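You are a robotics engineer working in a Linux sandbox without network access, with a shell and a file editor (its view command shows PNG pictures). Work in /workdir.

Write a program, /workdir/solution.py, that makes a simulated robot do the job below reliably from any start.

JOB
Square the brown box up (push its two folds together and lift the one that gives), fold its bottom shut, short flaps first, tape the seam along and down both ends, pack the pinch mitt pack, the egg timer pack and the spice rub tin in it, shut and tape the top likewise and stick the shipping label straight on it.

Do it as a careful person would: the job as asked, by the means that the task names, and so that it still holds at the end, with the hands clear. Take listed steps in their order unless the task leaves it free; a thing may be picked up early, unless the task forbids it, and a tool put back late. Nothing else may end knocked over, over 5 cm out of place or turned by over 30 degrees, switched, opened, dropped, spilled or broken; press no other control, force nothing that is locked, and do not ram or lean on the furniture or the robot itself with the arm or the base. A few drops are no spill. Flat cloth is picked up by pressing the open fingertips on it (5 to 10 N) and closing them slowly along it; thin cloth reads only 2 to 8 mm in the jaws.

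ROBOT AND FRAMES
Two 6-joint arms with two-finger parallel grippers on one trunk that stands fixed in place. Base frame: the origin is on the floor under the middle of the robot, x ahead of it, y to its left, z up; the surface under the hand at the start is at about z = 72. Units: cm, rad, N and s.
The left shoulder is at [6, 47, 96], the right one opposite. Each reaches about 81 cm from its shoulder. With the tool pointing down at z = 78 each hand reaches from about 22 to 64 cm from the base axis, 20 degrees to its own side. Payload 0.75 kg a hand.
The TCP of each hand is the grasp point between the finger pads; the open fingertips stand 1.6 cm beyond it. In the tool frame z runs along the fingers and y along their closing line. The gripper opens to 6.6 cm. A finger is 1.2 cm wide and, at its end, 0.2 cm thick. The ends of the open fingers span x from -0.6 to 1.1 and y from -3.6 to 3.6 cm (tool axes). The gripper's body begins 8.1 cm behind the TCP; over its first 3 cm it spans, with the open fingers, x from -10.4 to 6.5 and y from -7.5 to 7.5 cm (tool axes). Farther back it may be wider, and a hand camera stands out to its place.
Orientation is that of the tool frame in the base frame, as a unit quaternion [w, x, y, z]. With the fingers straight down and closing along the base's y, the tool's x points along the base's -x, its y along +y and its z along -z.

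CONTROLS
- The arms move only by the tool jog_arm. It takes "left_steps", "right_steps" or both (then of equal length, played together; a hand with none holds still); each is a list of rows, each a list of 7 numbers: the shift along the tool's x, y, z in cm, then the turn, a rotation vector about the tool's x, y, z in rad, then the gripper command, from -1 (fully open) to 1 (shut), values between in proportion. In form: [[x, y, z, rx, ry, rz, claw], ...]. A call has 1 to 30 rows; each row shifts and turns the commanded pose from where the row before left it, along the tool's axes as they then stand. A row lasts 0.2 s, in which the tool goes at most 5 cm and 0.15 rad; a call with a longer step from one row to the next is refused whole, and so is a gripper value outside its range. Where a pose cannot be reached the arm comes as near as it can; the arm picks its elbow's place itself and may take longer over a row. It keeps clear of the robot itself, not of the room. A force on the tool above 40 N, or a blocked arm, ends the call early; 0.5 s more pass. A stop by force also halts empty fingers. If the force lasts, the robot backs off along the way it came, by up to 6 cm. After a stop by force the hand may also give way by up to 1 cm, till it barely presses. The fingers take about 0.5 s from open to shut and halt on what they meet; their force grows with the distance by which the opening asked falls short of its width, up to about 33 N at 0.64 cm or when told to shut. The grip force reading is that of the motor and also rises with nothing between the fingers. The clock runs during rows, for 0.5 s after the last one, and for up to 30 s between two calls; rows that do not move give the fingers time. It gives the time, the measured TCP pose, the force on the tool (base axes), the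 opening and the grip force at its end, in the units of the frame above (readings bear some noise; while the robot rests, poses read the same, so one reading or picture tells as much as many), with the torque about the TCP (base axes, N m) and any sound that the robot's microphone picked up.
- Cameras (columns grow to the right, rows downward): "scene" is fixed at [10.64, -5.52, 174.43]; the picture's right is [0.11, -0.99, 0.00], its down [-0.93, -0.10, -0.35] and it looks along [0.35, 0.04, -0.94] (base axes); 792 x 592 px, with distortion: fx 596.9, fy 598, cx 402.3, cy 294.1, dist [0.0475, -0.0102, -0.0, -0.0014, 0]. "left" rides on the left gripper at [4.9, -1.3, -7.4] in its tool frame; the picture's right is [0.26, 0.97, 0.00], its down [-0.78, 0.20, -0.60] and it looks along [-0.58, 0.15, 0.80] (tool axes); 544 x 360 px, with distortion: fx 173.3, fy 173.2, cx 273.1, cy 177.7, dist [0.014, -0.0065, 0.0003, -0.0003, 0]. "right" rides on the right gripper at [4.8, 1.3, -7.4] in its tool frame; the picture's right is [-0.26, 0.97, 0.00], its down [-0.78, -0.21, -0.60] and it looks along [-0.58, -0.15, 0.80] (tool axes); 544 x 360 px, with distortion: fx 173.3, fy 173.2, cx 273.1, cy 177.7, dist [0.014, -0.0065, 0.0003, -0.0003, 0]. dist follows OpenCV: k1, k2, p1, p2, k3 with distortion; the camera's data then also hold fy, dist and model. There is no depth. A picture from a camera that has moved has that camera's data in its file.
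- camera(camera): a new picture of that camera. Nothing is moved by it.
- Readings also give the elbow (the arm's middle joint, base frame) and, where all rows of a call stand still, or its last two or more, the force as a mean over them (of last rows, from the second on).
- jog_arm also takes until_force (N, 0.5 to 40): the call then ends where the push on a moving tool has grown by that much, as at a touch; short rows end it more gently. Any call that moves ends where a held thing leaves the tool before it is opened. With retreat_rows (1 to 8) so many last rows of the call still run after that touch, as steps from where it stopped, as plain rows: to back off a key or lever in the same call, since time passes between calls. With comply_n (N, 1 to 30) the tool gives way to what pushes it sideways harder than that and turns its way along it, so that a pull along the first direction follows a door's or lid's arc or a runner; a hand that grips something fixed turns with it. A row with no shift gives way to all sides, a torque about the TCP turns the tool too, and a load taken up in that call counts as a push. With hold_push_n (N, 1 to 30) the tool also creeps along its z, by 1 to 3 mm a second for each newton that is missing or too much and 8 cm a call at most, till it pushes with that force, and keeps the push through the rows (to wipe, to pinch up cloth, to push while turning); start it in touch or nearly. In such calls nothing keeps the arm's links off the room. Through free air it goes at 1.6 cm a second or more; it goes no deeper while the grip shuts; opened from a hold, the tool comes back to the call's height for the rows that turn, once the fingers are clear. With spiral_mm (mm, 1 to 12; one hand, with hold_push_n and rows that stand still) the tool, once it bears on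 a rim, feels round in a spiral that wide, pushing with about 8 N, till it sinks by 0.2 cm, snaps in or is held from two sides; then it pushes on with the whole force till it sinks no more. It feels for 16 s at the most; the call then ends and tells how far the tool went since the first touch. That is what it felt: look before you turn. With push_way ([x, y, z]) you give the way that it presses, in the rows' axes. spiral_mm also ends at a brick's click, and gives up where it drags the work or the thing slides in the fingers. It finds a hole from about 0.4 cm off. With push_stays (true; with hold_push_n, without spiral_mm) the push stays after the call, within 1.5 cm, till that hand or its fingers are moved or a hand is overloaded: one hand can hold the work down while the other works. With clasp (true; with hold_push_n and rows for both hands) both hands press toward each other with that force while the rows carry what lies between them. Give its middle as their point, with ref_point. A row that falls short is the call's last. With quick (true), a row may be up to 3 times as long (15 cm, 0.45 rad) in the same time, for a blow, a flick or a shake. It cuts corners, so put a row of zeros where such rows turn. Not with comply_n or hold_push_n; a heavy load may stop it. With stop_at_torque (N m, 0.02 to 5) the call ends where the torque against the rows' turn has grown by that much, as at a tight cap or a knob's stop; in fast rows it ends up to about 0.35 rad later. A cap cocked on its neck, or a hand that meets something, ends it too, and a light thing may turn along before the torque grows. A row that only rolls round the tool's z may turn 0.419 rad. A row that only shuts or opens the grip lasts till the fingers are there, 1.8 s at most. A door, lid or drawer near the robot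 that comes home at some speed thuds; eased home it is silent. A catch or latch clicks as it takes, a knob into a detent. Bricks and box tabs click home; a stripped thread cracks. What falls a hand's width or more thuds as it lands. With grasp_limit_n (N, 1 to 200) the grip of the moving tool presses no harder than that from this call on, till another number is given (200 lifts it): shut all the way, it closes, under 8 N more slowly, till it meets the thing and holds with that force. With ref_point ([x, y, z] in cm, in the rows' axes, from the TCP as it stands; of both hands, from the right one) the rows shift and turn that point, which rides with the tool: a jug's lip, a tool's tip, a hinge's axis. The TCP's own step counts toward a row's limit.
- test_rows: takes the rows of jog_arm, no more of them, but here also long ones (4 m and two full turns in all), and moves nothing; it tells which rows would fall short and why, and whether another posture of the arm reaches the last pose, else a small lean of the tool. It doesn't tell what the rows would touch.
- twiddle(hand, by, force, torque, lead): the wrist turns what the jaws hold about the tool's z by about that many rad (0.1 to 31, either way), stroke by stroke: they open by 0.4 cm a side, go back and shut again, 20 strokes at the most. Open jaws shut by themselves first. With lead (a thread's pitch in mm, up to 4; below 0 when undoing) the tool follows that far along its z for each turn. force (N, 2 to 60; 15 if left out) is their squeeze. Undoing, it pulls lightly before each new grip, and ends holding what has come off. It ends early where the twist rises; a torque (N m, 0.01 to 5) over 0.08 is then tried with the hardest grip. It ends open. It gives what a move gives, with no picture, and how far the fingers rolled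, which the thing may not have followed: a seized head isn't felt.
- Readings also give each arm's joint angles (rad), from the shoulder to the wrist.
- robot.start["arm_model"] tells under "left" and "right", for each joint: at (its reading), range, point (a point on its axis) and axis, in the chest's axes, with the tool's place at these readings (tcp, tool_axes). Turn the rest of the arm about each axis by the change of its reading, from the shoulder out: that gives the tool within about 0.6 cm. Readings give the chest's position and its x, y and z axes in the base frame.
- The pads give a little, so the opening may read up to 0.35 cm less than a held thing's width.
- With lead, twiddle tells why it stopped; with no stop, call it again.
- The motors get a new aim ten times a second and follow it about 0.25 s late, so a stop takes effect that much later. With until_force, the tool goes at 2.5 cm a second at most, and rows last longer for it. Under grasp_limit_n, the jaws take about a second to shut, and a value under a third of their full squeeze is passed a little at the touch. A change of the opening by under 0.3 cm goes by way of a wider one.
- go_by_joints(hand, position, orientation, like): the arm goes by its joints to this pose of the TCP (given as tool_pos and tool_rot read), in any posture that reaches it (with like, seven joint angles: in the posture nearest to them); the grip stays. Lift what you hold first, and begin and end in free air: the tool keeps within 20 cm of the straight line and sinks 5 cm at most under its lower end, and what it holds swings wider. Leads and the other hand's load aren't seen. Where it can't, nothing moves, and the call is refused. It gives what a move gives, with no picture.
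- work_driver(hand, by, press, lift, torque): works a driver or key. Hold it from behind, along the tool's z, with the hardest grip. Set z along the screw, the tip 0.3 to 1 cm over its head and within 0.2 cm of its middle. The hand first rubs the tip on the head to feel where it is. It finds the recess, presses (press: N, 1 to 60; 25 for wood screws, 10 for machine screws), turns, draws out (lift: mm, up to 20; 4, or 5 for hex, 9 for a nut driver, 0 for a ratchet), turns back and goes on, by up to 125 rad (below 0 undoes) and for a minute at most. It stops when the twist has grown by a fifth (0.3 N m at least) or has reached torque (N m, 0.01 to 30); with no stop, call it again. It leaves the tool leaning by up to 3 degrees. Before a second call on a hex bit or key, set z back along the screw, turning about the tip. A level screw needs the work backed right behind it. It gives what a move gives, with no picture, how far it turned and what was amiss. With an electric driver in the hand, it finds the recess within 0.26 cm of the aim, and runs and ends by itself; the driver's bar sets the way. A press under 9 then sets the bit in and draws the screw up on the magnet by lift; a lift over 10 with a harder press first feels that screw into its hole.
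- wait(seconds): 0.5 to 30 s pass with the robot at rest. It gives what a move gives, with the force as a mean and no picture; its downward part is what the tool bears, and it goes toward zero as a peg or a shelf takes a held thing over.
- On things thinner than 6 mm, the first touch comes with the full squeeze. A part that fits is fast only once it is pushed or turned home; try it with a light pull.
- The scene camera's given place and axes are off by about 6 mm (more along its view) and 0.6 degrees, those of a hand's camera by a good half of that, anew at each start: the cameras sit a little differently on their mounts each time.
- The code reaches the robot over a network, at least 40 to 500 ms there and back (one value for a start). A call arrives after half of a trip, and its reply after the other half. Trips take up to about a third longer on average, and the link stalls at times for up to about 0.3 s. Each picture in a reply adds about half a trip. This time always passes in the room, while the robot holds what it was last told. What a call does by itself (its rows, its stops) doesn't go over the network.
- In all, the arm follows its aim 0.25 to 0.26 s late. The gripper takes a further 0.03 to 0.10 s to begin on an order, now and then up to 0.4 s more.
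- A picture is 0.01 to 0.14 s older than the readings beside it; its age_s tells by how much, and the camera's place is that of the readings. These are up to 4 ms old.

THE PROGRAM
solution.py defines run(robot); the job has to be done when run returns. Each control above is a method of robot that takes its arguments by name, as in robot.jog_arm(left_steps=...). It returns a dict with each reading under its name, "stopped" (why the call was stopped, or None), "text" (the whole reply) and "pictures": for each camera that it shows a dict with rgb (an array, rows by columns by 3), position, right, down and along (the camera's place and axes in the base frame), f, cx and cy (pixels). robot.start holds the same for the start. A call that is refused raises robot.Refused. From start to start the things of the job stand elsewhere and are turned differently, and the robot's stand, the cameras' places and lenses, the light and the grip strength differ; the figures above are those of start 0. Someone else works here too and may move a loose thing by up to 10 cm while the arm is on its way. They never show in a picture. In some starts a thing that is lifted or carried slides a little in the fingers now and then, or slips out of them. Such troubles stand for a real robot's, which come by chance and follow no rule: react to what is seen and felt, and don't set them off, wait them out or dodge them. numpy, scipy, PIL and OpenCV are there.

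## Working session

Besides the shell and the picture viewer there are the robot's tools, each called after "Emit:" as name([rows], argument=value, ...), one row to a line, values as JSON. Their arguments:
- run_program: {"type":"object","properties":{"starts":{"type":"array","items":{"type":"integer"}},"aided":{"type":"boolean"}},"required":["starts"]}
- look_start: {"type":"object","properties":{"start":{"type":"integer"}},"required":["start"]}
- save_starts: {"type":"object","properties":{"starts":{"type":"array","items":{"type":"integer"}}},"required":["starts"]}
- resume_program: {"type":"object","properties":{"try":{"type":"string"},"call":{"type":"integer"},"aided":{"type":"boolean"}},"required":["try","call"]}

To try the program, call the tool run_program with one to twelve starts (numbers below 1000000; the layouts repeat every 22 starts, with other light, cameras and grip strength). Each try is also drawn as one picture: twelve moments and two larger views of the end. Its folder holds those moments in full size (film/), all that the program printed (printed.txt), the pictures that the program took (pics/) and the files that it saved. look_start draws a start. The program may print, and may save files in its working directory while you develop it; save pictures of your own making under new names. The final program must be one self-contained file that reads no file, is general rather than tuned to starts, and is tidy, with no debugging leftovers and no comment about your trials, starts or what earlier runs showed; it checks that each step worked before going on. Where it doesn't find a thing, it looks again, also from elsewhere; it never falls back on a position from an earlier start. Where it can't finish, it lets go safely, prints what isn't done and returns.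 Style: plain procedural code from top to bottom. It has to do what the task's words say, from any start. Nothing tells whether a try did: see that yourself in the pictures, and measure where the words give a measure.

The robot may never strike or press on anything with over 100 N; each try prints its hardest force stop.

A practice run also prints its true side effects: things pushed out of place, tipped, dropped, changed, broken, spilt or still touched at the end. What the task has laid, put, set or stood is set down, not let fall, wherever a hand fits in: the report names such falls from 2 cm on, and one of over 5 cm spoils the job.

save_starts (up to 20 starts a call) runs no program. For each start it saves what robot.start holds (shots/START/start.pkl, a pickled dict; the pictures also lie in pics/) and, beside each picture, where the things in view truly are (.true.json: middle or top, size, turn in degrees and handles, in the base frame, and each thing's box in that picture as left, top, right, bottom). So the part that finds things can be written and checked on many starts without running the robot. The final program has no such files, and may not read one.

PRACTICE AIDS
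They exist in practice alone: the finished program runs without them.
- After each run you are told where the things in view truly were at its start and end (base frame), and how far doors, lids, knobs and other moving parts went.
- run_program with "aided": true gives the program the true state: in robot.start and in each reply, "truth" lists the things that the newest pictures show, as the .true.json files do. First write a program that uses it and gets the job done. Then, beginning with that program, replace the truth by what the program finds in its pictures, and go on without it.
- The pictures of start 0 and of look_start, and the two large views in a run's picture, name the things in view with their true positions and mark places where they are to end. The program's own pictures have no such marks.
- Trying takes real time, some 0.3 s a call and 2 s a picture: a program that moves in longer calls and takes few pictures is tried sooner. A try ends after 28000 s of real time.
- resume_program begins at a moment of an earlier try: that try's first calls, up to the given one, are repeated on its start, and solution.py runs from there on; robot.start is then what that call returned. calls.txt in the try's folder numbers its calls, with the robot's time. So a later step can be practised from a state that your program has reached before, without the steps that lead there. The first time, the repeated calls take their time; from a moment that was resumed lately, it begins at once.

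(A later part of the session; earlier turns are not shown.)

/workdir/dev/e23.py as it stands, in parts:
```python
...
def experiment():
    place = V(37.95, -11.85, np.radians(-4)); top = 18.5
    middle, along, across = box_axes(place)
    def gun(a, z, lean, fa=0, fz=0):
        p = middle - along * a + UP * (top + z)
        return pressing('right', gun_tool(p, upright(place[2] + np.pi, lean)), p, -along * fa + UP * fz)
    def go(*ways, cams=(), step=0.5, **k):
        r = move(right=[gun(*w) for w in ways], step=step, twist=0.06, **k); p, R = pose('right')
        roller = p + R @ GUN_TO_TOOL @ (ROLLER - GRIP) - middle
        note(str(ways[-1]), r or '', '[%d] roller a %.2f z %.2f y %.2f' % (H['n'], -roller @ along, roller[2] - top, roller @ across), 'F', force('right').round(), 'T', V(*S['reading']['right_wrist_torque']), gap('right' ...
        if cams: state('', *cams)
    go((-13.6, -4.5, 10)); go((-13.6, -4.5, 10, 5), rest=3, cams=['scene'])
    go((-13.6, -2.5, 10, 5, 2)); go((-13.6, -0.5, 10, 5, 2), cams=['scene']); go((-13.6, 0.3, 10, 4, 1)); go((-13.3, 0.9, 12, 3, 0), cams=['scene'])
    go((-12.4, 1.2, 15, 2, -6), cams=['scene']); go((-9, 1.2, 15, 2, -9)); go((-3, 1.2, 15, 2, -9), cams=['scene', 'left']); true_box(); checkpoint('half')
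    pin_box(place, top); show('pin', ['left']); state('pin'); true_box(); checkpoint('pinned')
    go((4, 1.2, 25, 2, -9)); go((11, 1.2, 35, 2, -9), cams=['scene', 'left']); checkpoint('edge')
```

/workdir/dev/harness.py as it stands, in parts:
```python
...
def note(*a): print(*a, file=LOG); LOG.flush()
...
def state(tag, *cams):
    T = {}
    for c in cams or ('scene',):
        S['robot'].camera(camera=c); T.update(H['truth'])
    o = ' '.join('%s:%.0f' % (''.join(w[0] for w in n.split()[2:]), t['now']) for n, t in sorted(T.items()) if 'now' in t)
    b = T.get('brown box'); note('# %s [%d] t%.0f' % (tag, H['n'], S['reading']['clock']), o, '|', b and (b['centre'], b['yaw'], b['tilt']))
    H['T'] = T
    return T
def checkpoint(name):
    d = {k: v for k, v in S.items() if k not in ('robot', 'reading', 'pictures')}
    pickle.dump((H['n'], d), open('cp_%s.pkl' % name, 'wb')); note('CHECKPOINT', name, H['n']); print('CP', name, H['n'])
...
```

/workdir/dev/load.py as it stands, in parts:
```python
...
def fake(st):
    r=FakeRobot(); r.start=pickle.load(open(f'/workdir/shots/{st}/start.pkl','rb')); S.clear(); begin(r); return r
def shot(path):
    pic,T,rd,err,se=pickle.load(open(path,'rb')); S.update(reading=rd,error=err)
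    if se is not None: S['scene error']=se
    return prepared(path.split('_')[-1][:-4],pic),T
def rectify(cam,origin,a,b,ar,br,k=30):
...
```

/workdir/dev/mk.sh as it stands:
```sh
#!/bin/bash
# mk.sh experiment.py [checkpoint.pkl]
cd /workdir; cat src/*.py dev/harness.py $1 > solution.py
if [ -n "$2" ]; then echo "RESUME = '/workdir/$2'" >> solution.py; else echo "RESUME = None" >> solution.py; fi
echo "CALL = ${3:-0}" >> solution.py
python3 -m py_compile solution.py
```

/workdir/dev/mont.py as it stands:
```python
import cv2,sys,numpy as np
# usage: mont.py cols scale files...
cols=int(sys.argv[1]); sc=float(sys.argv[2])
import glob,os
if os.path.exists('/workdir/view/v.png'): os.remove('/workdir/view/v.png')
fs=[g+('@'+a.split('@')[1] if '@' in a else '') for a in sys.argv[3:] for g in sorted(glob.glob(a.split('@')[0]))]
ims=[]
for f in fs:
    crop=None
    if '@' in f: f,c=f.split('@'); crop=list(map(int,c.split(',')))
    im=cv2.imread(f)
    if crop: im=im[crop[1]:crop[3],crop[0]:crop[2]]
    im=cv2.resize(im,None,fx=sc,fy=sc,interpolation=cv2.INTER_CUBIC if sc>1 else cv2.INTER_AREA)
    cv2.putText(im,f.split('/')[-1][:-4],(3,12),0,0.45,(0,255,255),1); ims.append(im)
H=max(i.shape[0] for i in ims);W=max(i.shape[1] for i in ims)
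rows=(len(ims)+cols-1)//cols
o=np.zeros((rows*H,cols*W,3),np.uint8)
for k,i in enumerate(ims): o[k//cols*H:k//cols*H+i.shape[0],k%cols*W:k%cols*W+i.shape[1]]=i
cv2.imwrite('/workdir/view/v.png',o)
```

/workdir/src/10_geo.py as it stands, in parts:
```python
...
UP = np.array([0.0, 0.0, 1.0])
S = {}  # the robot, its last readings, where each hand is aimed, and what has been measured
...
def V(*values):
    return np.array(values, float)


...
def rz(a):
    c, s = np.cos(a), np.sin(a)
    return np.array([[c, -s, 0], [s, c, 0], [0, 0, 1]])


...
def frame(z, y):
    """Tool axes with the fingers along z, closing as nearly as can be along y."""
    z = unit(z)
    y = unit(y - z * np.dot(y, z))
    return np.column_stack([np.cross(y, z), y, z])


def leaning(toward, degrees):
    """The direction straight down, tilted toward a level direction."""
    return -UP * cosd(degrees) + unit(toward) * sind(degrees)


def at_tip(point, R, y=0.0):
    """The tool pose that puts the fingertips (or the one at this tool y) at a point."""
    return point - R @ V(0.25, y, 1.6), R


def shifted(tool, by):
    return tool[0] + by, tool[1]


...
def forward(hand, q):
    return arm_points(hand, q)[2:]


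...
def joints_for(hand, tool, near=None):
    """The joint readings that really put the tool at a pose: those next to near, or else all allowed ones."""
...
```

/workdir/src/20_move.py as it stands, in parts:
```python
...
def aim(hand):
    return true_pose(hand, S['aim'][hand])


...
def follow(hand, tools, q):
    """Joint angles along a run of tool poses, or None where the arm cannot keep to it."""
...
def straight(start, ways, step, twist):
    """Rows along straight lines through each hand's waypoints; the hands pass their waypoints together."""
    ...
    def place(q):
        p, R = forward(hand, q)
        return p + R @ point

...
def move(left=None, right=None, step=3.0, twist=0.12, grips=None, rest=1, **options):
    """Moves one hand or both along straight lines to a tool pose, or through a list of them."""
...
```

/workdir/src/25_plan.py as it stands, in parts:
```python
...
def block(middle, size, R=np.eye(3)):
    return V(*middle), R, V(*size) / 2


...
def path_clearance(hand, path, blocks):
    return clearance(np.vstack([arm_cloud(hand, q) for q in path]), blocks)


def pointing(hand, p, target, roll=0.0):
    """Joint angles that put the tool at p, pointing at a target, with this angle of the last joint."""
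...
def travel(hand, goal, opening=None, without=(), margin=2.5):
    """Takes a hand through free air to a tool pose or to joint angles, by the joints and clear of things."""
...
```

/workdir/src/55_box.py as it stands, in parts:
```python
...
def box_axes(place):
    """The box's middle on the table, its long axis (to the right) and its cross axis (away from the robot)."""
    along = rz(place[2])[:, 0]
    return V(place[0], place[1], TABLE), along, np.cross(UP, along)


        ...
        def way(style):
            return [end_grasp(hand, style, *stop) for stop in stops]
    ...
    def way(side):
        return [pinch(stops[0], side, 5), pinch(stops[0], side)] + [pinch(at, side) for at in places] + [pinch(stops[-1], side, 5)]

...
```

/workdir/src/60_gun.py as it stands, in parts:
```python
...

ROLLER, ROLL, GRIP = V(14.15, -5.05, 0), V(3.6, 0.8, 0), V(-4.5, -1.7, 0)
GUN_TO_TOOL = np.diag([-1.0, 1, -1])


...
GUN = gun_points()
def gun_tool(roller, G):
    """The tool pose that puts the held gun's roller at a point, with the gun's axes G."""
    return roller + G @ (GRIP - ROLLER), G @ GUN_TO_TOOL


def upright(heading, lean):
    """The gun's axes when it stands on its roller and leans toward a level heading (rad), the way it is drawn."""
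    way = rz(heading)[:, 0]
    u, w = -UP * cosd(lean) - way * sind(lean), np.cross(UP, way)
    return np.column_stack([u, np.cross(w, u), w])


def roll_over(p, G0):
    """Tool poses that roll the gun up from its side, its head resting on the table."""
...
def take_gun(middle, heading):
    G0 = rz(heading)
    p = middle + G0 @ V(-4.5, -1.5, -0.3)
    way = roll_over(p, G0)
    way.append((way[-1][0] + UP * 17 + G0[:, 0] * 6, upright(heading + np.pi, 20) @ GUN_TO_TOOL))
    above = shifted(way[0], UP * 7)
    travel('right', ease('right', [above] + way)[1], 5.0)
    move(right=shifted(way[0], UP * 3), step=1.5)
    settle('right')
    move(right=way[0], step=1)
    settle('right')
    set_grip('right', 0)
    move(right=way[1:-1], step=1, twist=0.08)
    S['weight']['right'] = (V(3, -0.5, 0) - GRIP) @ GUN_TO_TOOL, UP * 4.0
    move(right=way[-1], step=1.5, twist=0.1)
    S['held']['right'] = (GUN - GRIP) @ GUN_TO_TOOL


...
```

View /workdir/view/v.png

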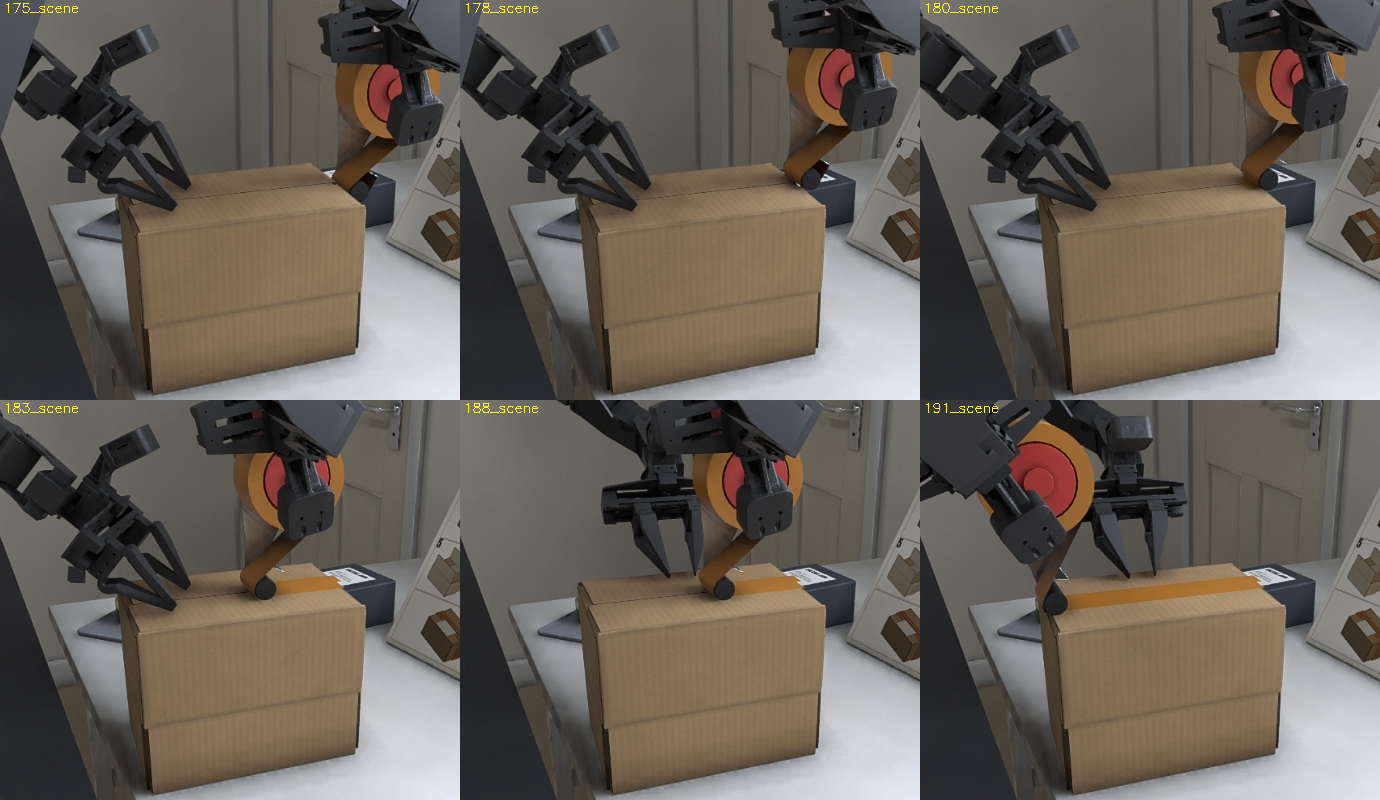

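```bash
cd /workdir; python3 - <<'E'
s=open('dev/e23.py').read()
i=s.index('    go((-13.6, -4.5, 10));')
open('dev/e24.py','w').write(s[:i]+'''    go((12.4, 1.2, 42, 1, -6)); go((13.3, 0.8, 46, 0, -3)); go((13.9, 0, 50, 0, -1), cams=['scene']); go((13.6, -0.3, 50, -5, -1), rest=3); go((13.6, -2.5, 50, -5, -2)); go((13.6, -6, 50, -5, -2), cams=['scene']); checkpoint('down')
    go((13.6, -6, 35, -5, 0), cams=['scene']); go((13.8, -6, 25, -4, 0)); go((14.2, -6, 15, -4, 0), cams=['scene']); go((17, -5, 15), cams=['scene']);  go((18, 4, 15), cams=['scene'], step=1)
    move(left=shifted(aim('left'), V(0, 8, 10)), step=2)
    move(right=shifted(aim('right'), V(14, -22, 3)), step=2)
    S['room']['box'] = [block((*place[:2], 81.2), (24.8, 16.8, 18.5), rz(place[2]))]
    for p, t in ((V(19, 2, 97), middle - along * 12.4 + UP * 14), (V(56, 6, 94), middle + along * 12.4 + UP * 14)):
        for roll in (0, 0.5, -0.5):
            q = pointing('left', p, t, roll)
            if q is not None: travel('left', q); state('look', 'left'); break
        else: note('no posture', p)
''')
E
dev/mk.sh dev/e24.py runs/045_start3/cp_edge.pkl 192
```

```text
(no output)
```

Emit:
resume_program(try="045_start3", call=192, aided=true)

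```text
start 3: the program ran to its end; ended at 469 s after 22 calls; force stops 0; side effects: parcel gun is still touched; picture: runs/046_start3/film.png
truly, at the start (base frame, cm): brown box middle [39.9, -10.8, 72.2], turned -73.0 degrees; pinch mitt pack middle [47.4, 15.0, 74.4], turned 37.0 degrees; brown box inside top [35.6, -12.2, 80.3], turned -73.0 degrees; egg timer pack middle [41.5, 21.8, 74.2], turned 41.0 degrees; spice rub tin middle [35.5, 28.8, 74.4], turned 41.0 degrees; shipping label middle [66.6, 18.4, 79.5], turned -83.0 degrees; brown box left bottom flap middle [30.3, -9.6, 72.8], turned to 0.0 degrees (shut 90.0, open 0.0); prize tray middle [41.5, 21.8, 72.4], turned 41.0 degrees; brown box left wall middle [38.7, -7.0, 72.8], turned to 2.0 degrees (shut 90.0, open 0.0); brown box front bottom flap middle [31.2, -13.6, 72.2], turned to 0.0 degrees (shut 90.0, open 0.0); brown box left top flap middle [47.0, -4.4, 72.8], turned to 0.0 degrees (shut 90.0, open 0.0); brown box front top flap middle [48.6, -8.1, 72.2], turned to 0.0 degrees (shut 90.0, open 0.0); brown box back bottom flap middle [35.9, -28.8, 73.1], turned to 0.0 degrees (shut 90.0, open 0.0); brown box back wall middle [44.7, -26.1, 73.1], turned to 178.0 degrees (shut 90.0, open 0.0); brown box back top flap middle [53.4, -23.4, 73.1], turned to 0.0 degrees (shut 90.0, open 0.0); brown box right bottom flap middle [37.5, -32.5, 72.5], turned to -0.0 degrees (shut 90.0, open 0.0)
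truly, at the end (base frame, cm): brown box middle [37.0, -20.0, 85.1], turned -4.0 degrees; brown box inside top [37.6, -11.8, 89.6], turned -4.0 degrees; spice rub tin middle [35.2, 30.6, 74.4], turned 42.0 degrees; shipping label middle [66.6, 18.4, 79.5], turned -83.0 degrees; red tape gun middle [34.7, -33.5, 112.0], turned -10.0 degrees; brown box left bottom flap middle [29.8, -11.4, 89.7], turned to 91.8 degrees (shut 90.0, open 0.0); brown box left wall middle [25.8, -11.0, 85.1], turned to 87.6 degrees (shut 90.0, open 0.0); brown box back bottom flap middle [38.5, -7.8, 90.2], turned to 90.3 degrees (shut 90.0, open 0.0); brown box back wall middle [38.8, -3.7, 85.1], turned to 92.4 degrees (shut 90.0, open 0.0); brown box left top flap middle [25.8, -11.0, 76.4], turned to 1.0 degrees (shut 90.0, open 0.0); brown box front bottom flap middle [37.3, -15.9, 90.2], turned to 90.3 degrees (shut 90.0, open 0.0); brown box back top flap middle [38.8, -3.9, 76.0], turned to 2.0 degrees (shut 90.0, open 0.0); brown box right bottom flap middle [46.0, -12.3, 89.7], turned to 91.9 degrees (shut 90.0, open 0.0); brown box front top flap middle [37.0, -20.0, 76.0], turned to 0.4 degrees (shut 90.0, open 0.0); brown box right wall middle [50.1, -12.7, 85.1], turned to 87.6 degrees (shut 90.0, open 0.0); brown box right top flap middle [50.1, -12.7, 76.4], turned to -0.0 degrees (shut 90.0, open 0.0)
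truly, parts that move: brown box left bottom flap turns from 90 (shut) to 0 (open) degrees: 0 at the start, 0 to 91.8 on the way, 91.8 at the end; brown box left wall turns from 90 (shut) to 0 (open) degrees: 2 at the start, 2 to 87.6 on the way, 87.6 at the end; brown box front bottom flap turns from 90 (shut) to 0 (open) degrees: 0 at the start, 0 to 90.3 on the way, 90.3 at the end; brown box left top flap turns from 90 (shut) to 0 (open) degrees: 0 at the start, 0 to 1.1 on the way, 1 at the end; brown box front top flap turns from 90 (shut) to 0 (open) degrees: 0 at the start, 0 to 0.4 on the way, 0.4 at the end; brown box back bottom flap turns from 90 (shut) to 0 (open) degrees: 0 at the start, 0 to 90.3 on the way, 90.3 at the end; brown box back wall turns from 90 (shut) to 0 (open) degrees: 178 at the start, 92.4 to 178 on the way, 92.4 at the end; brown box back top flap turns from 90 (shut) to 0 (open) degrees: 0 at the start, 0 to 2.1 on the way, 2 at the end
CP down 200
```

```bash
cd /workdir; dev/L 150; R=$(ls -d runs/* | tail -1); python3 dev/mont.py 4 1.0 $(ls $R/*_scene.png | tail -6 | sed 's/$/@60,100,420,460/') $(ls $R/*_left.png | sed 's/$/@90,0,450,360/')
```

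```text
runs/046_start3
(12.4, 1.2, 42, 1, -6)  [193] roller a 14.10 z -0.40 y -0.36 F [ 6.  7. -6.] T [0.31 0.19 0.23] 2.19
(13.3, 0.8, 46, 0, -3)  [194] roller a 13.85 z 0.02 y -0.09 F [ 3.  1. -0.] T [0.27 0.22 0.14] 2.19
(13.9, 0, 50, 0, -1)  [195] roller a 13.96 z -0.44 y 0.11 F [2. 0. 1.] T [0.25 0.25 0.14] 2.18
#  [196] t435 bbf:90 btf:2 bw:92 fbf:90 ftf:0 lbf:92 ltf:1 lw:88 rbf:92 rtf:-0 rw:88 | ([37.0, -20.0, 85.1], -4.0, 90)
(13.6, -0.3, 50, -5, -1)  [197] roller a 12.68 z -0.35 y -0.28 F [-2.  4. -3.] T [ 0.32  0.83 -0.04] 2.22
(13.6, -2.5, 50, -5, -2)  [198] roller a 12.54 z -2.58 y -0.26 F [-4.  2.  5.] T [-0.24  0.73 -0.17] 2.27
(13.6, -6, 50, -5, -2)  [199] roller a 12.56 z -6.05 y -0.34 F [-3.  3.  5.] T [-0.28  0.72 -0.09] 2.27
#  [200] t442 bbf:90 btf:2 bw:92 fbf:90 ftf:0 lbf:92 ltf:1 lw:88 rbf:92 rtf:-0 rw:88 | ([37.0, -20.0, 85.1], -4.0, 90)
CHECKPOINT down 200
(13.6, -6, 35, -5, 0)  [201] roller a 12.67 z -5.25 y 0.41 F [-10.   0. -10.] T [ 0.05  0.7  -0.2 ] 2.3
#  [202] t446 bbf:90 btf:2 bw:92 fbf:90 ftf:0 lbf:92 ltf:1 lw:88 rbf:92 rtf:-0 rw:88 | ([37.0, -20.0, 85.1], -4.0, 90)
(13.8, -6, 25, -4, 0)  [203] roller a 13.46 z -5.06 y 0.82 F [-11.  -0.  -4.] T [ 0.31  0.75 -0.01] 2.31
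(14.2, -6, 15, -4, 0)  [204] roller a 13.81 z -4.68 y 1.23 F [-15.  -3.   8.] T [-0.23  0.72 -0.25] 2.37
#  [205] t450 bbf:90 btf:2 bw:92 fbf:90 ftf:0 lbf:92 ltf:1 lw:88 rbf:92 rtf:-0 rw:88 | ([37.0, -20.0, 85.1], -4.0, 90)
(17, -5, 15)  [206] roller a 16.79 z -5.30 y 0.02 F [  6.   8. -12.] T [0.36 0.19 0.06] 2.37
#  [207] t454 bbf:90 btf:2 bw:92 fbf:90 ftf:0 lbf:92 ltf:1 lw:88 rbf:92 rtf:-0 rw:88 | ([37.0, -20.0, 85.1], -4.0, 90)
(18, 4, 15)  [208] roller a 17.54 z 3.47 y 0.03 F [  4.   1. -14.] T [0.31 0.23 0.2 ] 2.34
#  [209] t457 bbf:90 btf:2 bw:92 fbf:90 ftf:0 lbf:92 ltf:1 lw:88 rbf:92 rtf:-0 rw:88 | ([37.0, -20.0, 85.1], -4.0, 90)
   call 211 ['heard: snap']
# look [214] t468 bbf:90 btf:2 bw:92 fbf:90 ftf:0 lbf:92 ltf:1 lw:88 rbf:92 rtf:-0 rw:88 | ([37.0, -20.0, 85.1], -4.0, 90)
no posture [56.  6. 94.]
```

View /workdir/view/v.png

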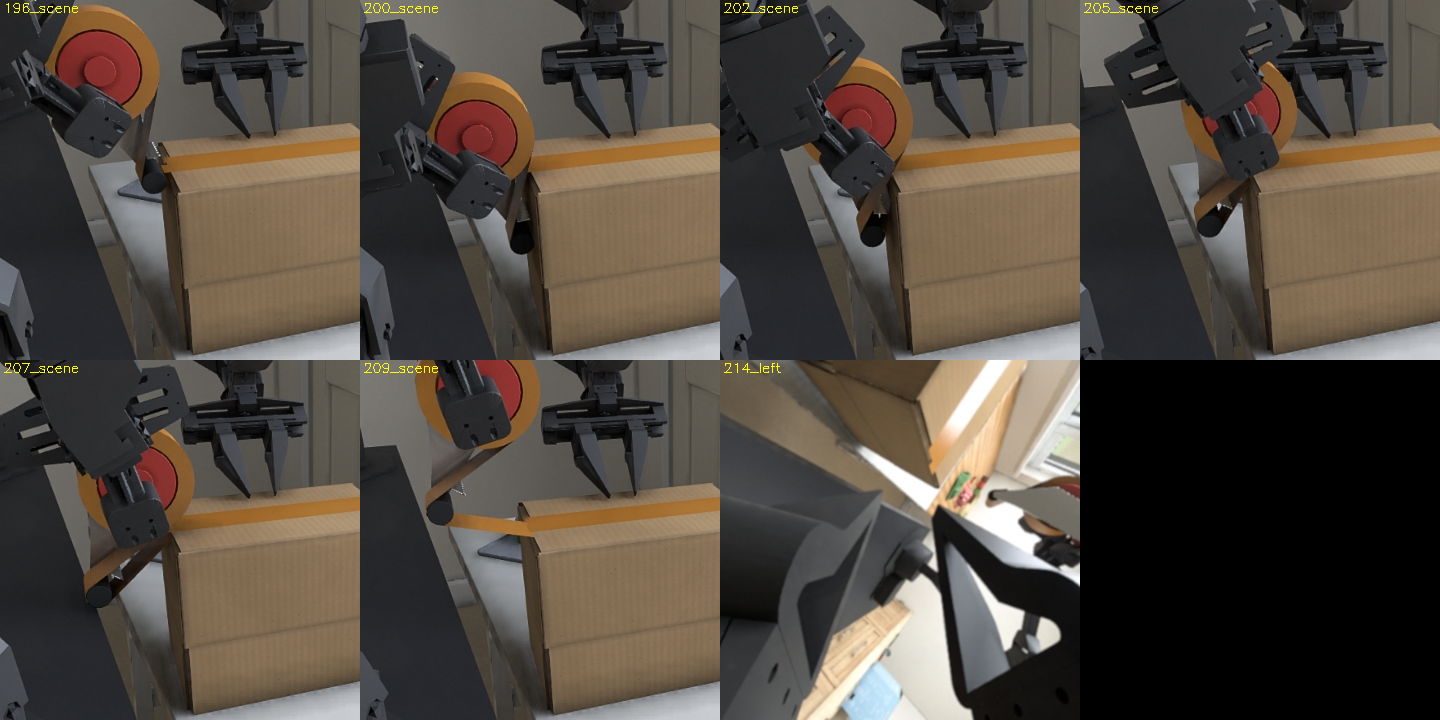

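```bash
cd /workdir; grep -v '^#' runs/039_start3/log.txt | cut -c1-150 | head -34; tail -8 runs/039_start3/solution.py | cut -c1-400; R=runs/039_start3; python3 dev/mont.py 4 1.5 $(ls $R/*_scene.png | head -8 | sed 's/$/@190,170,420,400/')
```

```text
   true box [ 36.85 -13.    85.1 ] -89.8 dz 0.0
(-12.3, -5.5, 10) [183] r tip [ 38.57 -25.52 103.91] lag [ 0.06 -0.2  -0.26] [-2.  1. -1.] F [  1.  -1. -15.] T [-0.13 -0.37 -0.13] gap 2.18 24.3
    roller a -13.10 z -5.75 x -0.15
(-11.6, -4, 10) [185] r tip [ 38.67 -24.98 105.29] lag [ 0.17 -0.35 -0.38] [-3.  1. -1.] F [  0.  -1. -14.] T [-0.37 -0.36 -0.17] gap 2.18 24.0
    roller a -12.93 z -4.36 x -0.12
(-10.8, -2.5, 10) [187] r tip [ 38.71 -24.41 106.57] lag [ 0.21 -0.58 -0.6 ] [-4.  1. -1.] F [  0.  -3. -15.] T [-0.51 -0.33 -0.19] gap 2.18 24.1
    roller a -12.73 z -3.05 x -0.04
   call 189 ['heard: rip']
(-10, -1, 10) [189] r tip [ 38.79 -23.69 107.98] lag [ 0.3  -0.66 -0.69] [-4.  1. -1.] F [  0.  -2. -14.] T [-0.58 -0.3  -0.26] gap 2.19 24.1
    roller a -12.09 z -1.64 x 0.02
   call 191 ['heard: rip']
(-9, 0.6, 25) [191] r tip [ 38.36 -16.94 109.79] lag [-0.11  0.1   0.14] [-2. -0. -0.] F [-2. -6. -1.] T [-0.17 -0.3  -0.21] gap 2.19 24.4
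    roller a -9.60 z 0.94 x -0.02
   call 193 ['heard: rip, rip, rip']
(-2, 0.5, 30) [193] r tip [ 38.51  -8.42 109.14] lag [0.08 0.02 0.09] [-2. -0. -0.] F [ -2. -12.   1.] T [-0.26 -0.08  0.17] gap 2.19 24.6
    roller a -2.75 z 0.88 x 0.20
   call 197 ['heard: rip, rip, rip']
   call 198 ['heard: rip, rip, rip']
(12, 0.5, 42) [198] r tip [ 38.43   9.18 107.09] lag [ 0.07  0.01 -0.2 ] [-3. -1. -0.] F [ -4. -18.   0.] T [-0.32 -0.18 -0.1 ] gap 2.19 24.0
    roller a 11.30 z 0.76 x 0.19
CHECKPOINT edge 199
   call 200 ['heard: rip']
(13, 0.5, 42) [200] r tip [ 38.41  10.13 107.08] lag [ 0.05 -0.04 -0.21] [-3. -0. -0.] F [ -4. -26.  -1.] T [-0.33 -0.1  -0.15] gap 2.19 24.6
    roller a 12.23 z 0.77 x 0.12
(14, 0.5, 42) [202] r tip [ 38.43  11.3  107.03] lag [ 0.08  0.13 -0.26] [-3. -0. -0.] F [ -4. -27.  -0.] T [-0.44 -0.06  0.35] gap 2.19 24.0
    roller a 13.35 z 0.75 x 0.15
Traceback (most recent call last):
  File "solution.py", line 1017, in run
    experiment()
    ~~~~~~~~~~^^
  File "solution.py", line 1048, in experiment
    go((13, 0.5, 42)); go((14, 0.5, 42)); go((15, 0.3, 42)); go((15, -2, 44)); go((13.5, -2.5, 45)); go((13, -5, 45), cams=('scene', 'left'))
                                          ~~^^^^^^^^^^^^^^^
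  File "solution.py", line 1041, in go
        show(str(ways[-1]), ['right']); note('    roller a %.2f z %.2f x %.2f' % (-roller @ along, roller[2] - 18.5, roller @ across)); state('', *cams)
RESUME = '/workdir/runs/036_start3/cp_ready.pkl'
CALL = 0
```

View /workdir/view/v.png

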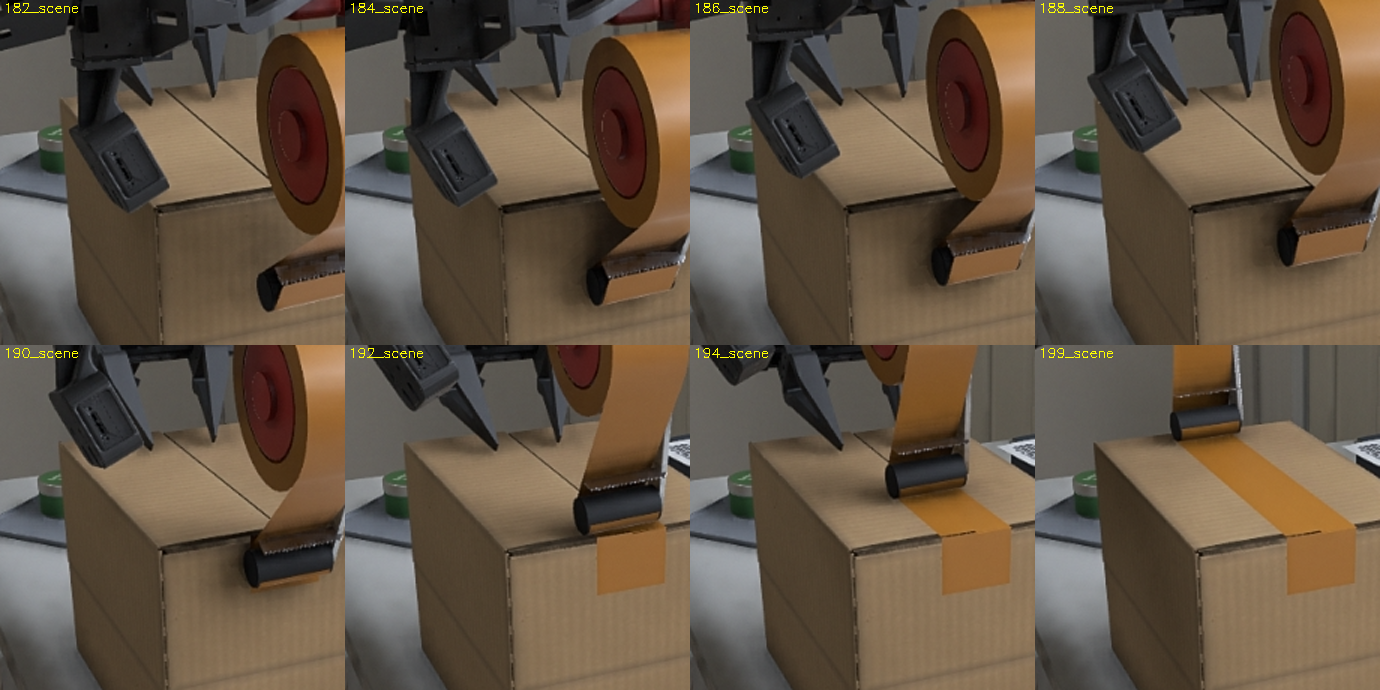

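```bash
cd /workdir; cat > dev/t20.py <<'E'
exec(open('/workdir/dev/load.py').read())
fake(3)
for r in ('039','045','046'):
    print(r)
    for h,qs,q,F,T in pickle.load(open(f'/workdir/runs/{r}_start3/data.pkl','rb'))[:10]:
        if h=='right':
            R=forward(h,q)[1]; print(np.degrees(qs-q), 'q',q,'Tz %.2f'%(T@R[:,2]))
E
python3 dev/t20.py
```

```text
039
[ 0.17 -1.25 -0.62 -0.87 -0.02  1.94] q [ 1.1  -0.06  2.47  1.17 -1.23  2.18] Tz -0.15
[ 0.44 -1.32 -0.67 -1.02 -0.05  3.03] q [ 1.11 -0.09  2.43  1.2  -1.21  2.09] Tz -0.38
[ 0.61 -1.64 -1.04 -0.86  0.53  3.51] q [ 1.12 -0.1   2.39  1.24 -1.21  2.01] Tz -0.52
[ 0.88 -1.54 -1.31 -0.56  0.26  3.51] q [ 1.13 -0.12  2.35  1.26 -1.19  1.95] Tz -0.59
[-0.24 -0.44 -0.41 -0.11  0.56  2.2 ] q [ 1.23  0.02  2.13  1.33 -1.25  1.63] Tz -0.19
[ 0.17 -0.47 -0.59  0.37  0.14  2.23] q [ 1.3   0.26  1.82  1.38 -1.3   1.45] Tz -0.26
[ 0.16 -0.76 -0.86  0.59 -0.02  1.94] q [ 1.38  0.88  0.81  1.5  -1.34  0.84] Tz -0.33
[ 0.16 -0.42 -1.37  0.37 -0.16  1.91] q [ 1.39  0.94  0.7   1.52 -1.34  0.78] Tz -0.34
045
[ 0.16 -2.69 -0.18  0.91  0.29 -0.87] q [0.32 0.53 1.52 1.7  1.26 0.81] Tz 0.13
[ 1.7  -1.76 -0.07  0.83  0.76  4.09] q [0.32 0.53 1.53 1.7  1.26 0.84] Tz -0.62
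[ 1.44 -2.66 -0.99  0.93  0.54  3.98] q [0.32 0.5  1.5  1.68 1.25 0.89] Tz -0.72
[ 1.44 -2.73 -0.99  0.45  0.28  4.17] q [0.32 0.47 1.48 1.67 1.25 0.94] Tz -0.60
[ 0.83 -2.68 -0.71  0.51  0.29  1.26] q [0.32 0.46 1.46 1.66 1.24 1.  ] Tz -0.18
[ 0.5  -2.52  0.27  0.9   0.07 -0.29] q [0.33 0.43 1.49 1.66 1.24 0.96] Tz 0.10
[ 0.69 -1.71  0.31  0.49  0.09  0.78] q [0.34 0.37 1.58 1.67 1.23 0.86] Tz -0.27
[ 0.42 -1.13  0.32  0.01 -0.06  0.9 ] q [0.38 0.27 1.73 1.71 1.21 0.81] Tz -0.14
[ 0.44 -1.21  0.6  -0.   -0.28  0.53] q [0.45 0.12 1.95 1.78 1.16 0.73] Tz -0.14
046
[ 0.18 -1.04 -0.2   0.25  0.6  -1.53] q [ 1.11 -0.35  2.59  2.47  0.76 -0.23] Tz 0.19
[ 0.25 -0.54 -0.06  0.26  0.56 -1.84] q [ 1.21 -0.34  2.62  2.64  0.77 -0.48] Tz 0.23
[ 0.2  -1.22 -0.32 -0.3  -0.55 -1.21] q [ 1.3  -0.29  2.66  2.8   0.84 -0.72] Tz 0.26
[-0.95 -0.75 -0.26  0.09  0.44 -4.17] q [ 1.26 -0.29  2.66  2.77  0.84 -0.74] Tz 0.84
[-0.59 -0.8   0.12  0.43  0.4  -3.87] q [ 1.26 -0.19  2.69  2.81  0.96 -0.78] Tz 0.72
[-0.74 -0.65  0.11  0.34  0.54 -3.76] q [ 1.26 -0.03  2.72  2.84  1.15 -0.84] Tz 0.71
[-2.01 -1.46 -0.68  0.99 -0.02 -3.48] q [ 1.07 -0.12  2.65  2.55  1.05 -0.44] Tz 0.70
[-2.5  -1.   -0.7   0.59 -0.57 -2.98] q [ 0.95 -0.13  2.59  2.4   1.05 -0.15] Tz 0.75
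[-2.87  0.05 -0.51 -0.24 -0.71 -2.64] q [ 0.85 -0.11  2.53  2.28  1.08  0.11] Tz 0.71
[ 0.04 -1.91 -0.17  0.12  0.16 -0.1 ] q [ 0.94 -0.17  2.58  2.37  0.99  0.12] Tz 0.20
```

```bash
cd /workdir; python3 - <<'E'
s=open('dev/e23.py').read()
i=s.index('    go((-13.6, -4.5, 10));')
open('dev/tapehead.py','w').write(s[:i])
open('dev/e25.py','w').write(s[:i]+'''    go((-16, -7, 5), (-13.6, -7, 5))
    for f in (5, 6, 7, 8, 9, 10):
        go((-13.6, -7, 5, f), (-13.6, -6.6, 5, f), rest=2)
        if 'rip' in S['reading']['text']: break
    state('', 'scene', 'right')
    go((-13.6, -6.6, 5, 3), (-13.6, -3, 5, 3)); go((-13.6, -3, 5, 4.5), (-13.6, -0.5, 5, 4.5)); go((-13.6, -0.5, 5, 7)); state('', 'scene', 'right')
    go((-13.6, -0.5, 5, 3), (-13, 1.2, 10, 1), (-12.4, 1.2, 15, 0, -8), (-9, 1.2, 15, 0, -8), cams=['scene', 'right'])
''')
E
dev/mk.sh dev/e25.py runs/044_start3/cp_ready.pkl 169
```

```text
(no output)
```

Emit:
resume_program(try="044_start3", call=169, aided=false)

```text
start 3: the program ran to its end; ended at 407 s after 12 calls; force stops 0; side effects: parcel back bottom is still touched; parcel front bottom is still touched; parcel gun is still touched; picture: runs/047_start3/film.png
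truly, at the start (base frame, cm): brown box middle [39.9, -10.8, 72.2], turned -73.0 degrees; pinch mitt pack middle [47.4, 15.0, 74.4], turned 37.0 degrees; brown box inside top [35.6, -12.2, 80.3], turned -73.0 degrees; egg timer pack middle [41.5, 21.8, 74.2], turned 41.0 degrees; spice rub tin middle [35.5, 28.8, 74.4], turned 41.0 degrees; shipping label middle [66.6, 18.4, 79.5], turned -83.0 degrees; brown box left bottom flap middle [30.3, -9.6, 72.8], turned to 0.0 degrees (shut 90.0, open 0.0); prize tray middle [41.5, 21.8, 72.4], turned 41.0 degrees; brown box left wall middle [38.7, -7.0, 72.8], turned to 2.0 degrees (shut 90.0, open 0.0); brown box front bottom flap middle [31.2, -13.6, 72.2], turned to 0.0 degrees (shut 90.0, open 0.0); brown box left top flap middle [47.0, -4.4, 72.8], turned to 0.0 degrees (shut 90.0, open 0.0); brown box front top flap middle [48.6, -8.1, 72.2], turned to 0.0 degrees (shut 90.0, open 0.0); brown box back bottom flap middle [35.9, -28.8, 73.1], turned to 0.0 degrees (shut 90.0, open 0.0); brown box back wall middle [44.7, -26.1, 73.1], turned to 178.0 degrees (shut 90.0, open 0.0); brown box back top flap middle [53.4, -23.4, 73.1], turned to 0.0 degrees (shut 90.0, open 0.0); brown box right bottom flap middle [37.5, -32.5, 72.5], turned to -0.0 degrees (shut 90.0, open 0.0)
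truly, at the end (base frame, cm): brown box middle [37.0, -20.0, 85.1], turned -4.0 degrees; pinch mitt pack middle [47.5, 17.2, 74.4], turned 39.0 degrees; brown box inside top [37.6, -11.8, 89.6], turned -4.0 degrees; spice rub tin middle [35.2, 30.6, 74.4], turned 42.0 degrees; shipping label middle [66.6, 18.4, 79.5], turned -83.0 degrees; brown box left bottom flap middle [29.8, -11.4, 89.7], turned to 91.8 degrees (shut 90.0, open 0.0); red tape gun middle [49.8, -14.5, 105.8], turned 1.0 degrees; brown box front bottom flap middle [37.3, -15.9, 90.2], turned to 90.3 degrees (shut 90.0, open 0.0); brown box left wall middle [25.7, -11.0, 85.1], turned to 87.6 degrees (shut 90.0, open 0.0); brown box back bottom flap middle [38.5, -7.8, 90.2], turned to 90.3 degrees (shut 90.0, open 0.0); brown box right bottom flap middle [46.0, -12.3, 89.7], turned to 92.0 degrees (shut 90.0, open 0.0); brown box left top flap middle [25.8, -11.0, 76.4], turned to 1.0 degrees (shut 90.0, open 0.0); brown box front top flap middle [37.0, -20.0, 76.0], turned to 0.3 degrees (shut 90.0, open 0.0); brown box right wall middle [50.0, -12.7, 85.1], turned to 87.6 degrees (shut 90.0, open 0.0); brown box right top flap middle [50.0, -12.7, 76.4], turned to -0.0 degrees (shut 90.0, open 0.0); prize tray middle [41.4, 23.9, 72.4], turned 43.0 degrees
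truly, parts that move: brown box left bottom flap turns from 90 (shut) to 0 (open) degrees: 0 at the start, 0 to 91.8 on the way, 91.8 at the end; brown box left wall turns from 90 (shut) to 0 (open) degrees: 2 at the start, 2 to 87.6 on the way, 87.6 at the end; brown box front bottom flap turns from 90 (shut) to 0 (open) degrees: 0 at the start, 0 to 90.3 on the way, 90.3 at the end; brown box left top flap turns from 90 (shut) to 0 (open) degrees: 0 at the start, 0 to 1.1 on the way, 1 at the end; brown box front top flap turns from 90 (shut) to 0 (open) degrees: 0 at the start, 0 to 0.3 on the way, 0.3 at the end; brown box back bottom flap turns from 90 (shut) to 0 (open) degrees: 0 at the start, 0 to 90.3 on the way, 90.3 at the end; brown box back wall turns from 90 (shut) to 0 (open) degrees: 178 at the start, 178 to 178 on the way, 178 at the end; brown box back top flap turns from 90 (shut) to 0 (open) degrees: 0 at the start, 0 to 0 on the way, 0 at the end
```

```bash
cd /workdir; dev/L 150; R=$(ls -d runs/* | tail -1); python3 dev/mont.py 3 1.0 $(ls $R/*_right.png)
```

```text
runs/047_start3
(-13.6, -7, 5)  [170] roller a -13.69 z -7.16 y -0.14 F [ 20.   5. -10.] T [0.02 0.11 0.38] 2.17
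(-13.6, -6.6, 5, 5)  [171] roller a -12.84 z -7.16 y 0.02 F [  6.  -0. -13.] T [ 0.   -0.64 -0.23] 2.2
#  [173] t392  | None
(-13.6, -3, 5, 3)  [174] roller a -12.81 z -3.43 y 0.09 F [  4.   0. -13.] T [ 0.25 -0.22  0.15] 2.2
(-13.6, -0.5, 5, 4.5)  [175] roller a -12.85 z -0.95 y 0.26 F [  6.   1. -12.] T [ 0.21 -0.49  0.22] 2.2
   call 176 ['heard: rip']
(-13.6, -0.5, 5, 7)  [176] roller a -11.88 z -0.81 y 0.40 F [  3.  -1. -11.] T [ 0.   -0.71 -0.43] 2.29
#  [178] t400  | None
   call 179 ['heard: rip']
(-9, 1.2, 15, 0, -8)  [179] roller a -10.80 z 0.29 y -1.54 F [20.  4. -6.] T [ 0.01 -0.64  0.32] 2.3
#  [181] t406  | None
```

View /workdir/view/v.png

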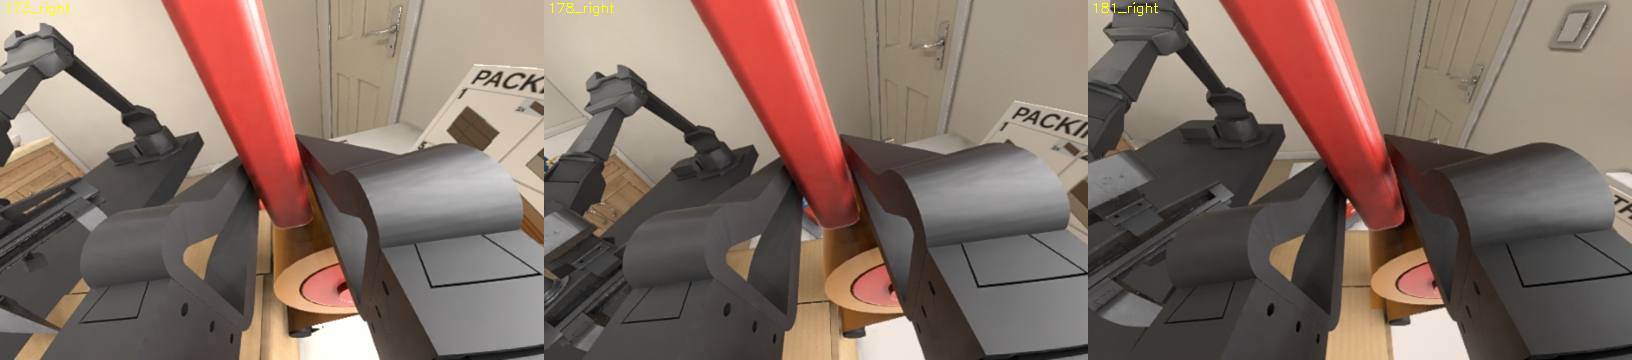

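```bash
cd /workdir
python3 - <<'E'
s=open('src/60_gun.py').read()
s=s.replace('''ROLLER, ROLL, GRIP = V(14.15, -5.05, 0), V(3.6, 0.8, 0), V(-4.5, -1.7, 0)
GUN_TO_TOOL = np.diag([-1.0, 1, -1])
''','''ROLLER, ROLL = V(14.15, -5.05, 0), V(3.6, 0.8, 0)
GRIP, GUN_TO_TOOL = at_tip(V(-4.5, -1.7, -2.15), frame(leaning(V(1, 0, 0), 28), V(0, 1, 0)))
''')
s=s.replace("p = middle + G0 @ V(-4.5, -1.5, -0.3)","p = middle + G0 @ (GRIP + V(0, 0.2, 0))")
s=s.replace("above = shifted(way[0], UP * 7)","above = shifted(way[0], UP * 7)")
open('src/60_gun.py','w').write(s)
E
cat > dev/t21.py <<'E'
exec(open('/workdir/dev/load.py').read())
note=print
fake(3); print(GRIP)
def report(name,way):
    rows=[way[0]]+straight({'right':way[0]},{'right':way},3,0.12)['right']
    for q in joints_for('right',way[0]):
        path=follow('right',rows,q)
        if path is None: 
            n=len(rows)
            while n>1 and follow('right',rows[:n],q) is None: n-=1
            print(name,'fails at',n,len(rows),q,follow('right',rows[:n],q)[-1]); continue
        P=np.array(path); print(name,P.min(0),P.max(0),'bench %.1f'%path_clearance('right',path,S['room']['bench']),'end',P[-1])
S['grip']['right']=2.2
for m,h in ((V(42.2,-50.3,74.9),-7),(V(41.9,-45.5,74.9),-17),(V(41,-40,74.9),15),(V(36,-55,74.9),0)):
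    G0=rz(np.radians(h)); way=roll_over(m+G0@GRIP,G0); way.append((way[-1][0] + UP * 17 + G0[:, 0] * 6, upright(np.radians(h) + np.pi, 20) @ GUN_TO_TOOL)); report('pick',way)
S['held']['right'] = (GUN - GRIP) @ GUN_TO_TOOL
for place in (V(38,-12,-0.07),V(36,-11,0),V(38,-17,0),V(38,-12,0.2)):
  for L in (40,55):
    middle,along,across=box_axes(place)
    def gun(a, z, lean): return gun_tool(middle - along * a + UP * (18.5 + z), upright(place[2] + np.pi, lean))
    report('%s %d'%(place,L),[gun(-16,-5,5),gun(-13.6,1.2,10),gun(-2,1.2,15),gun(13.6,1.2,L),gun(13.6,-6,L),gun(17,-5,20)])
E
python3 dev/t21.py
```

```text
[-5.03 -1.7  -0.62]
pick fails at 24 28 [-0.15  0.39  2.59 -0.04 -0.32  0.01] [-0.78  0.37  2.11 -2.01 -1.48  2.92]
pick fails at 2 28 [ 0.19  0.39  2.58 -2.44  0.35  2.91] [ 0.19  0.39  2.58 -2.44  0.35  2.91]
pick fails at 24 28 [ 0.19  0.39  2.58  0.7  -0.35 -0.23] [-0.69  0.22  2.4  -1.77 -1.29  2.84]
pick fails at 24 28 [ 0.08  0.39  2.6  -0.27 -0.33  0.09] [-0.48  0.41  2.04 -2.07 -1.54  2.93]
pick fails at 24 28 [-0.56  0.37  2.71 -0.63 -0.43  0.08] [-0.96  0.42  2.02 -2.24 -1.66  2.86]
[ 38.   -12.    -0.07] 40 fails at 16 24 [0.34 0.55 1.16 1.1  1.1  1.56] [ 1.17 -0.44  2.31  0.32  0.11  2.16]
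[ 38.   -12.    -0.07] 40 fails at 16 24 [ 0.34  0.55  1.16 -2.05 -1.1  -1.58] [ 1.17 -0.44  2.31 -2.82 -0.11 -0.98]
[ 38.   -12.    -0.07] 55 [ 0.34 -0.43  1.16  0.67 -0.81  0.92] [1.77 0.55 2.59 1.47 1.1  1.99] bench 1.2 end [ 1.22 -0.41  2.4   1.25  0.1   1.46]
[ 38.   -12.    -0.07] 55 [ 0.34 -0.43  1.16 -2.48 -1.1  -2.22] [ 1.77  0.55  2.59 -1.67  0.81 -1.15] bench 1.2 end [ 1.22 -0.41  2.4  -1.89 -0.1  -1.68]
[ 36. -11.   0.] 40 fails at 16 24 [0.39 0.55 1.16 1.1  1.13 1.55] [ 1.2  -0.48  2.33  0.57  0.14  1.9 ]
[ 36. -11.   0.] 40 fails at 16 24 [ 0.39  0.55  1.16 -2.04 -1.13 -1.59] [ 1.2  -0.48  2.33 -2.57 -0.14 -1.25]
[ 36. -11.   0.] 55 fails at 28 29 [0.39 0.55 1.16 1.1  1.13 1.55] [ 1.35 -0.44  2.48  0.07 -0.04  2.57]
[ 36. -11.   0.] 55 fails at 27 29 [ 0.39  0.55  1.16 -2.04 -1.13 -1.59] [ 1.45 -0.42  2.52 -2.29  0.18 -1.39]
[ 38. -17.   0.] 40 fails at 17 24 [0.26 0.55 1.16 1.1  1.24 1.49] [ 1.14 -0.71  2.49  0.57  0.21  1.83]
[ 38. -17.   0.] 40 fails at 17 24 [ 0.26  0.55  1.16 -2.04 -1.24 -1.65] [ 1.14 -0.71  2.49 -2.57 -0.21 -1.31]
[ 38. -17.   0.] 55 fails at 26 29 [0.26 0.55 1.16 1.1  1.24 1.49] [ 1.39 -0.63  2.72  0.74 -0.18  1.74]
[ 38. -17.   0.] 55 fails at 26 29 [ 0.26  0.55  1.16 -2.04 -1.24 -1.65] [ 1.39 -0.63  2.72 -2.4   0.18 -1.4 ]
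[ 38.  -12.    0.2] 40 [ 0.4  -0.71  0.64  1.05  0.33  0.2 ] [1.09 0.84 2.71 2.02 1.4  1.67] bench 1.2 end [ 0.84 -0.51  2.48  1.33  0.68  1.1 ]
[ 38.  -12.    0.2] 40 [ 0.4  -0.71  0.64 -2.09 -1.4  -2.94] [ 1.09  0.84  2.71 -1.12 -0.33 -1.47] bench 1.2 end [ 0.84 -0.51  2.48 -1.81 -0.68 -2.04]
[ 38.  -12.    0.2] 55 fails at 19 29 [0.4  0.84 0.64 1.06 1.4  1.67] [ 1.24 -0.73  2.65  1.96  0.14  0.18]
[ 38.  -12.    0.2] 55 fails at 19 29 [ 0.4   0.84  0.64 -2.09 -1.4  -1.47] [ 1.24 -0.73  2.65 -1.18 -0.14 -2.96]
```

```bash
cd /workdir; python3 - <<'E'
s=open('src/60_gun.py').read()
s=s.replace("at_tip(V(-4.5, -1.7, -2.15), frame(leaning(V(1, 0, 0), 28), V(0, 1, 0)))","at_tip(V(-4.75, -1.7, -2.5), frame(-UP, V(0, 1, 0)))")
open('src/60_gun.py','w').write(s)
E
cat > dev/t19.py <<'E'
exec(open('/workdir/dev/load.py').read())
fake(3); ims=[]
for n in ('060','062','066','068','075','077'):
    cam,T=shot('/workdir/runs/019_start3/%s_right.pkl'%n)
    G=rz(np.radians(-7)); print(n,(cam['position']-V(42.2,-50.3,76.4))@G)
    ims.append(rectify(cam,V(42.2,-50.3,76.4),G[:,0],G[:,1],(-17,4),(-7,5),24))
cv2.imwrite('/workdir/view/v.png',np.vstack([np.hstack(ims[:3]),np.hstack(ims[3:])]))
E
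python3 dev/t19.py
```

```text
060 [ 8.26 -0.94 12.56]
062 [ 2.38 10.65  8.75]
066 [-15.02   0.43  13.93]
068 [ -9.65 -11.08  11.94]
075 [-12.51  -0.59   5.63]
077 [-12.49  -0.58  17.31]
```

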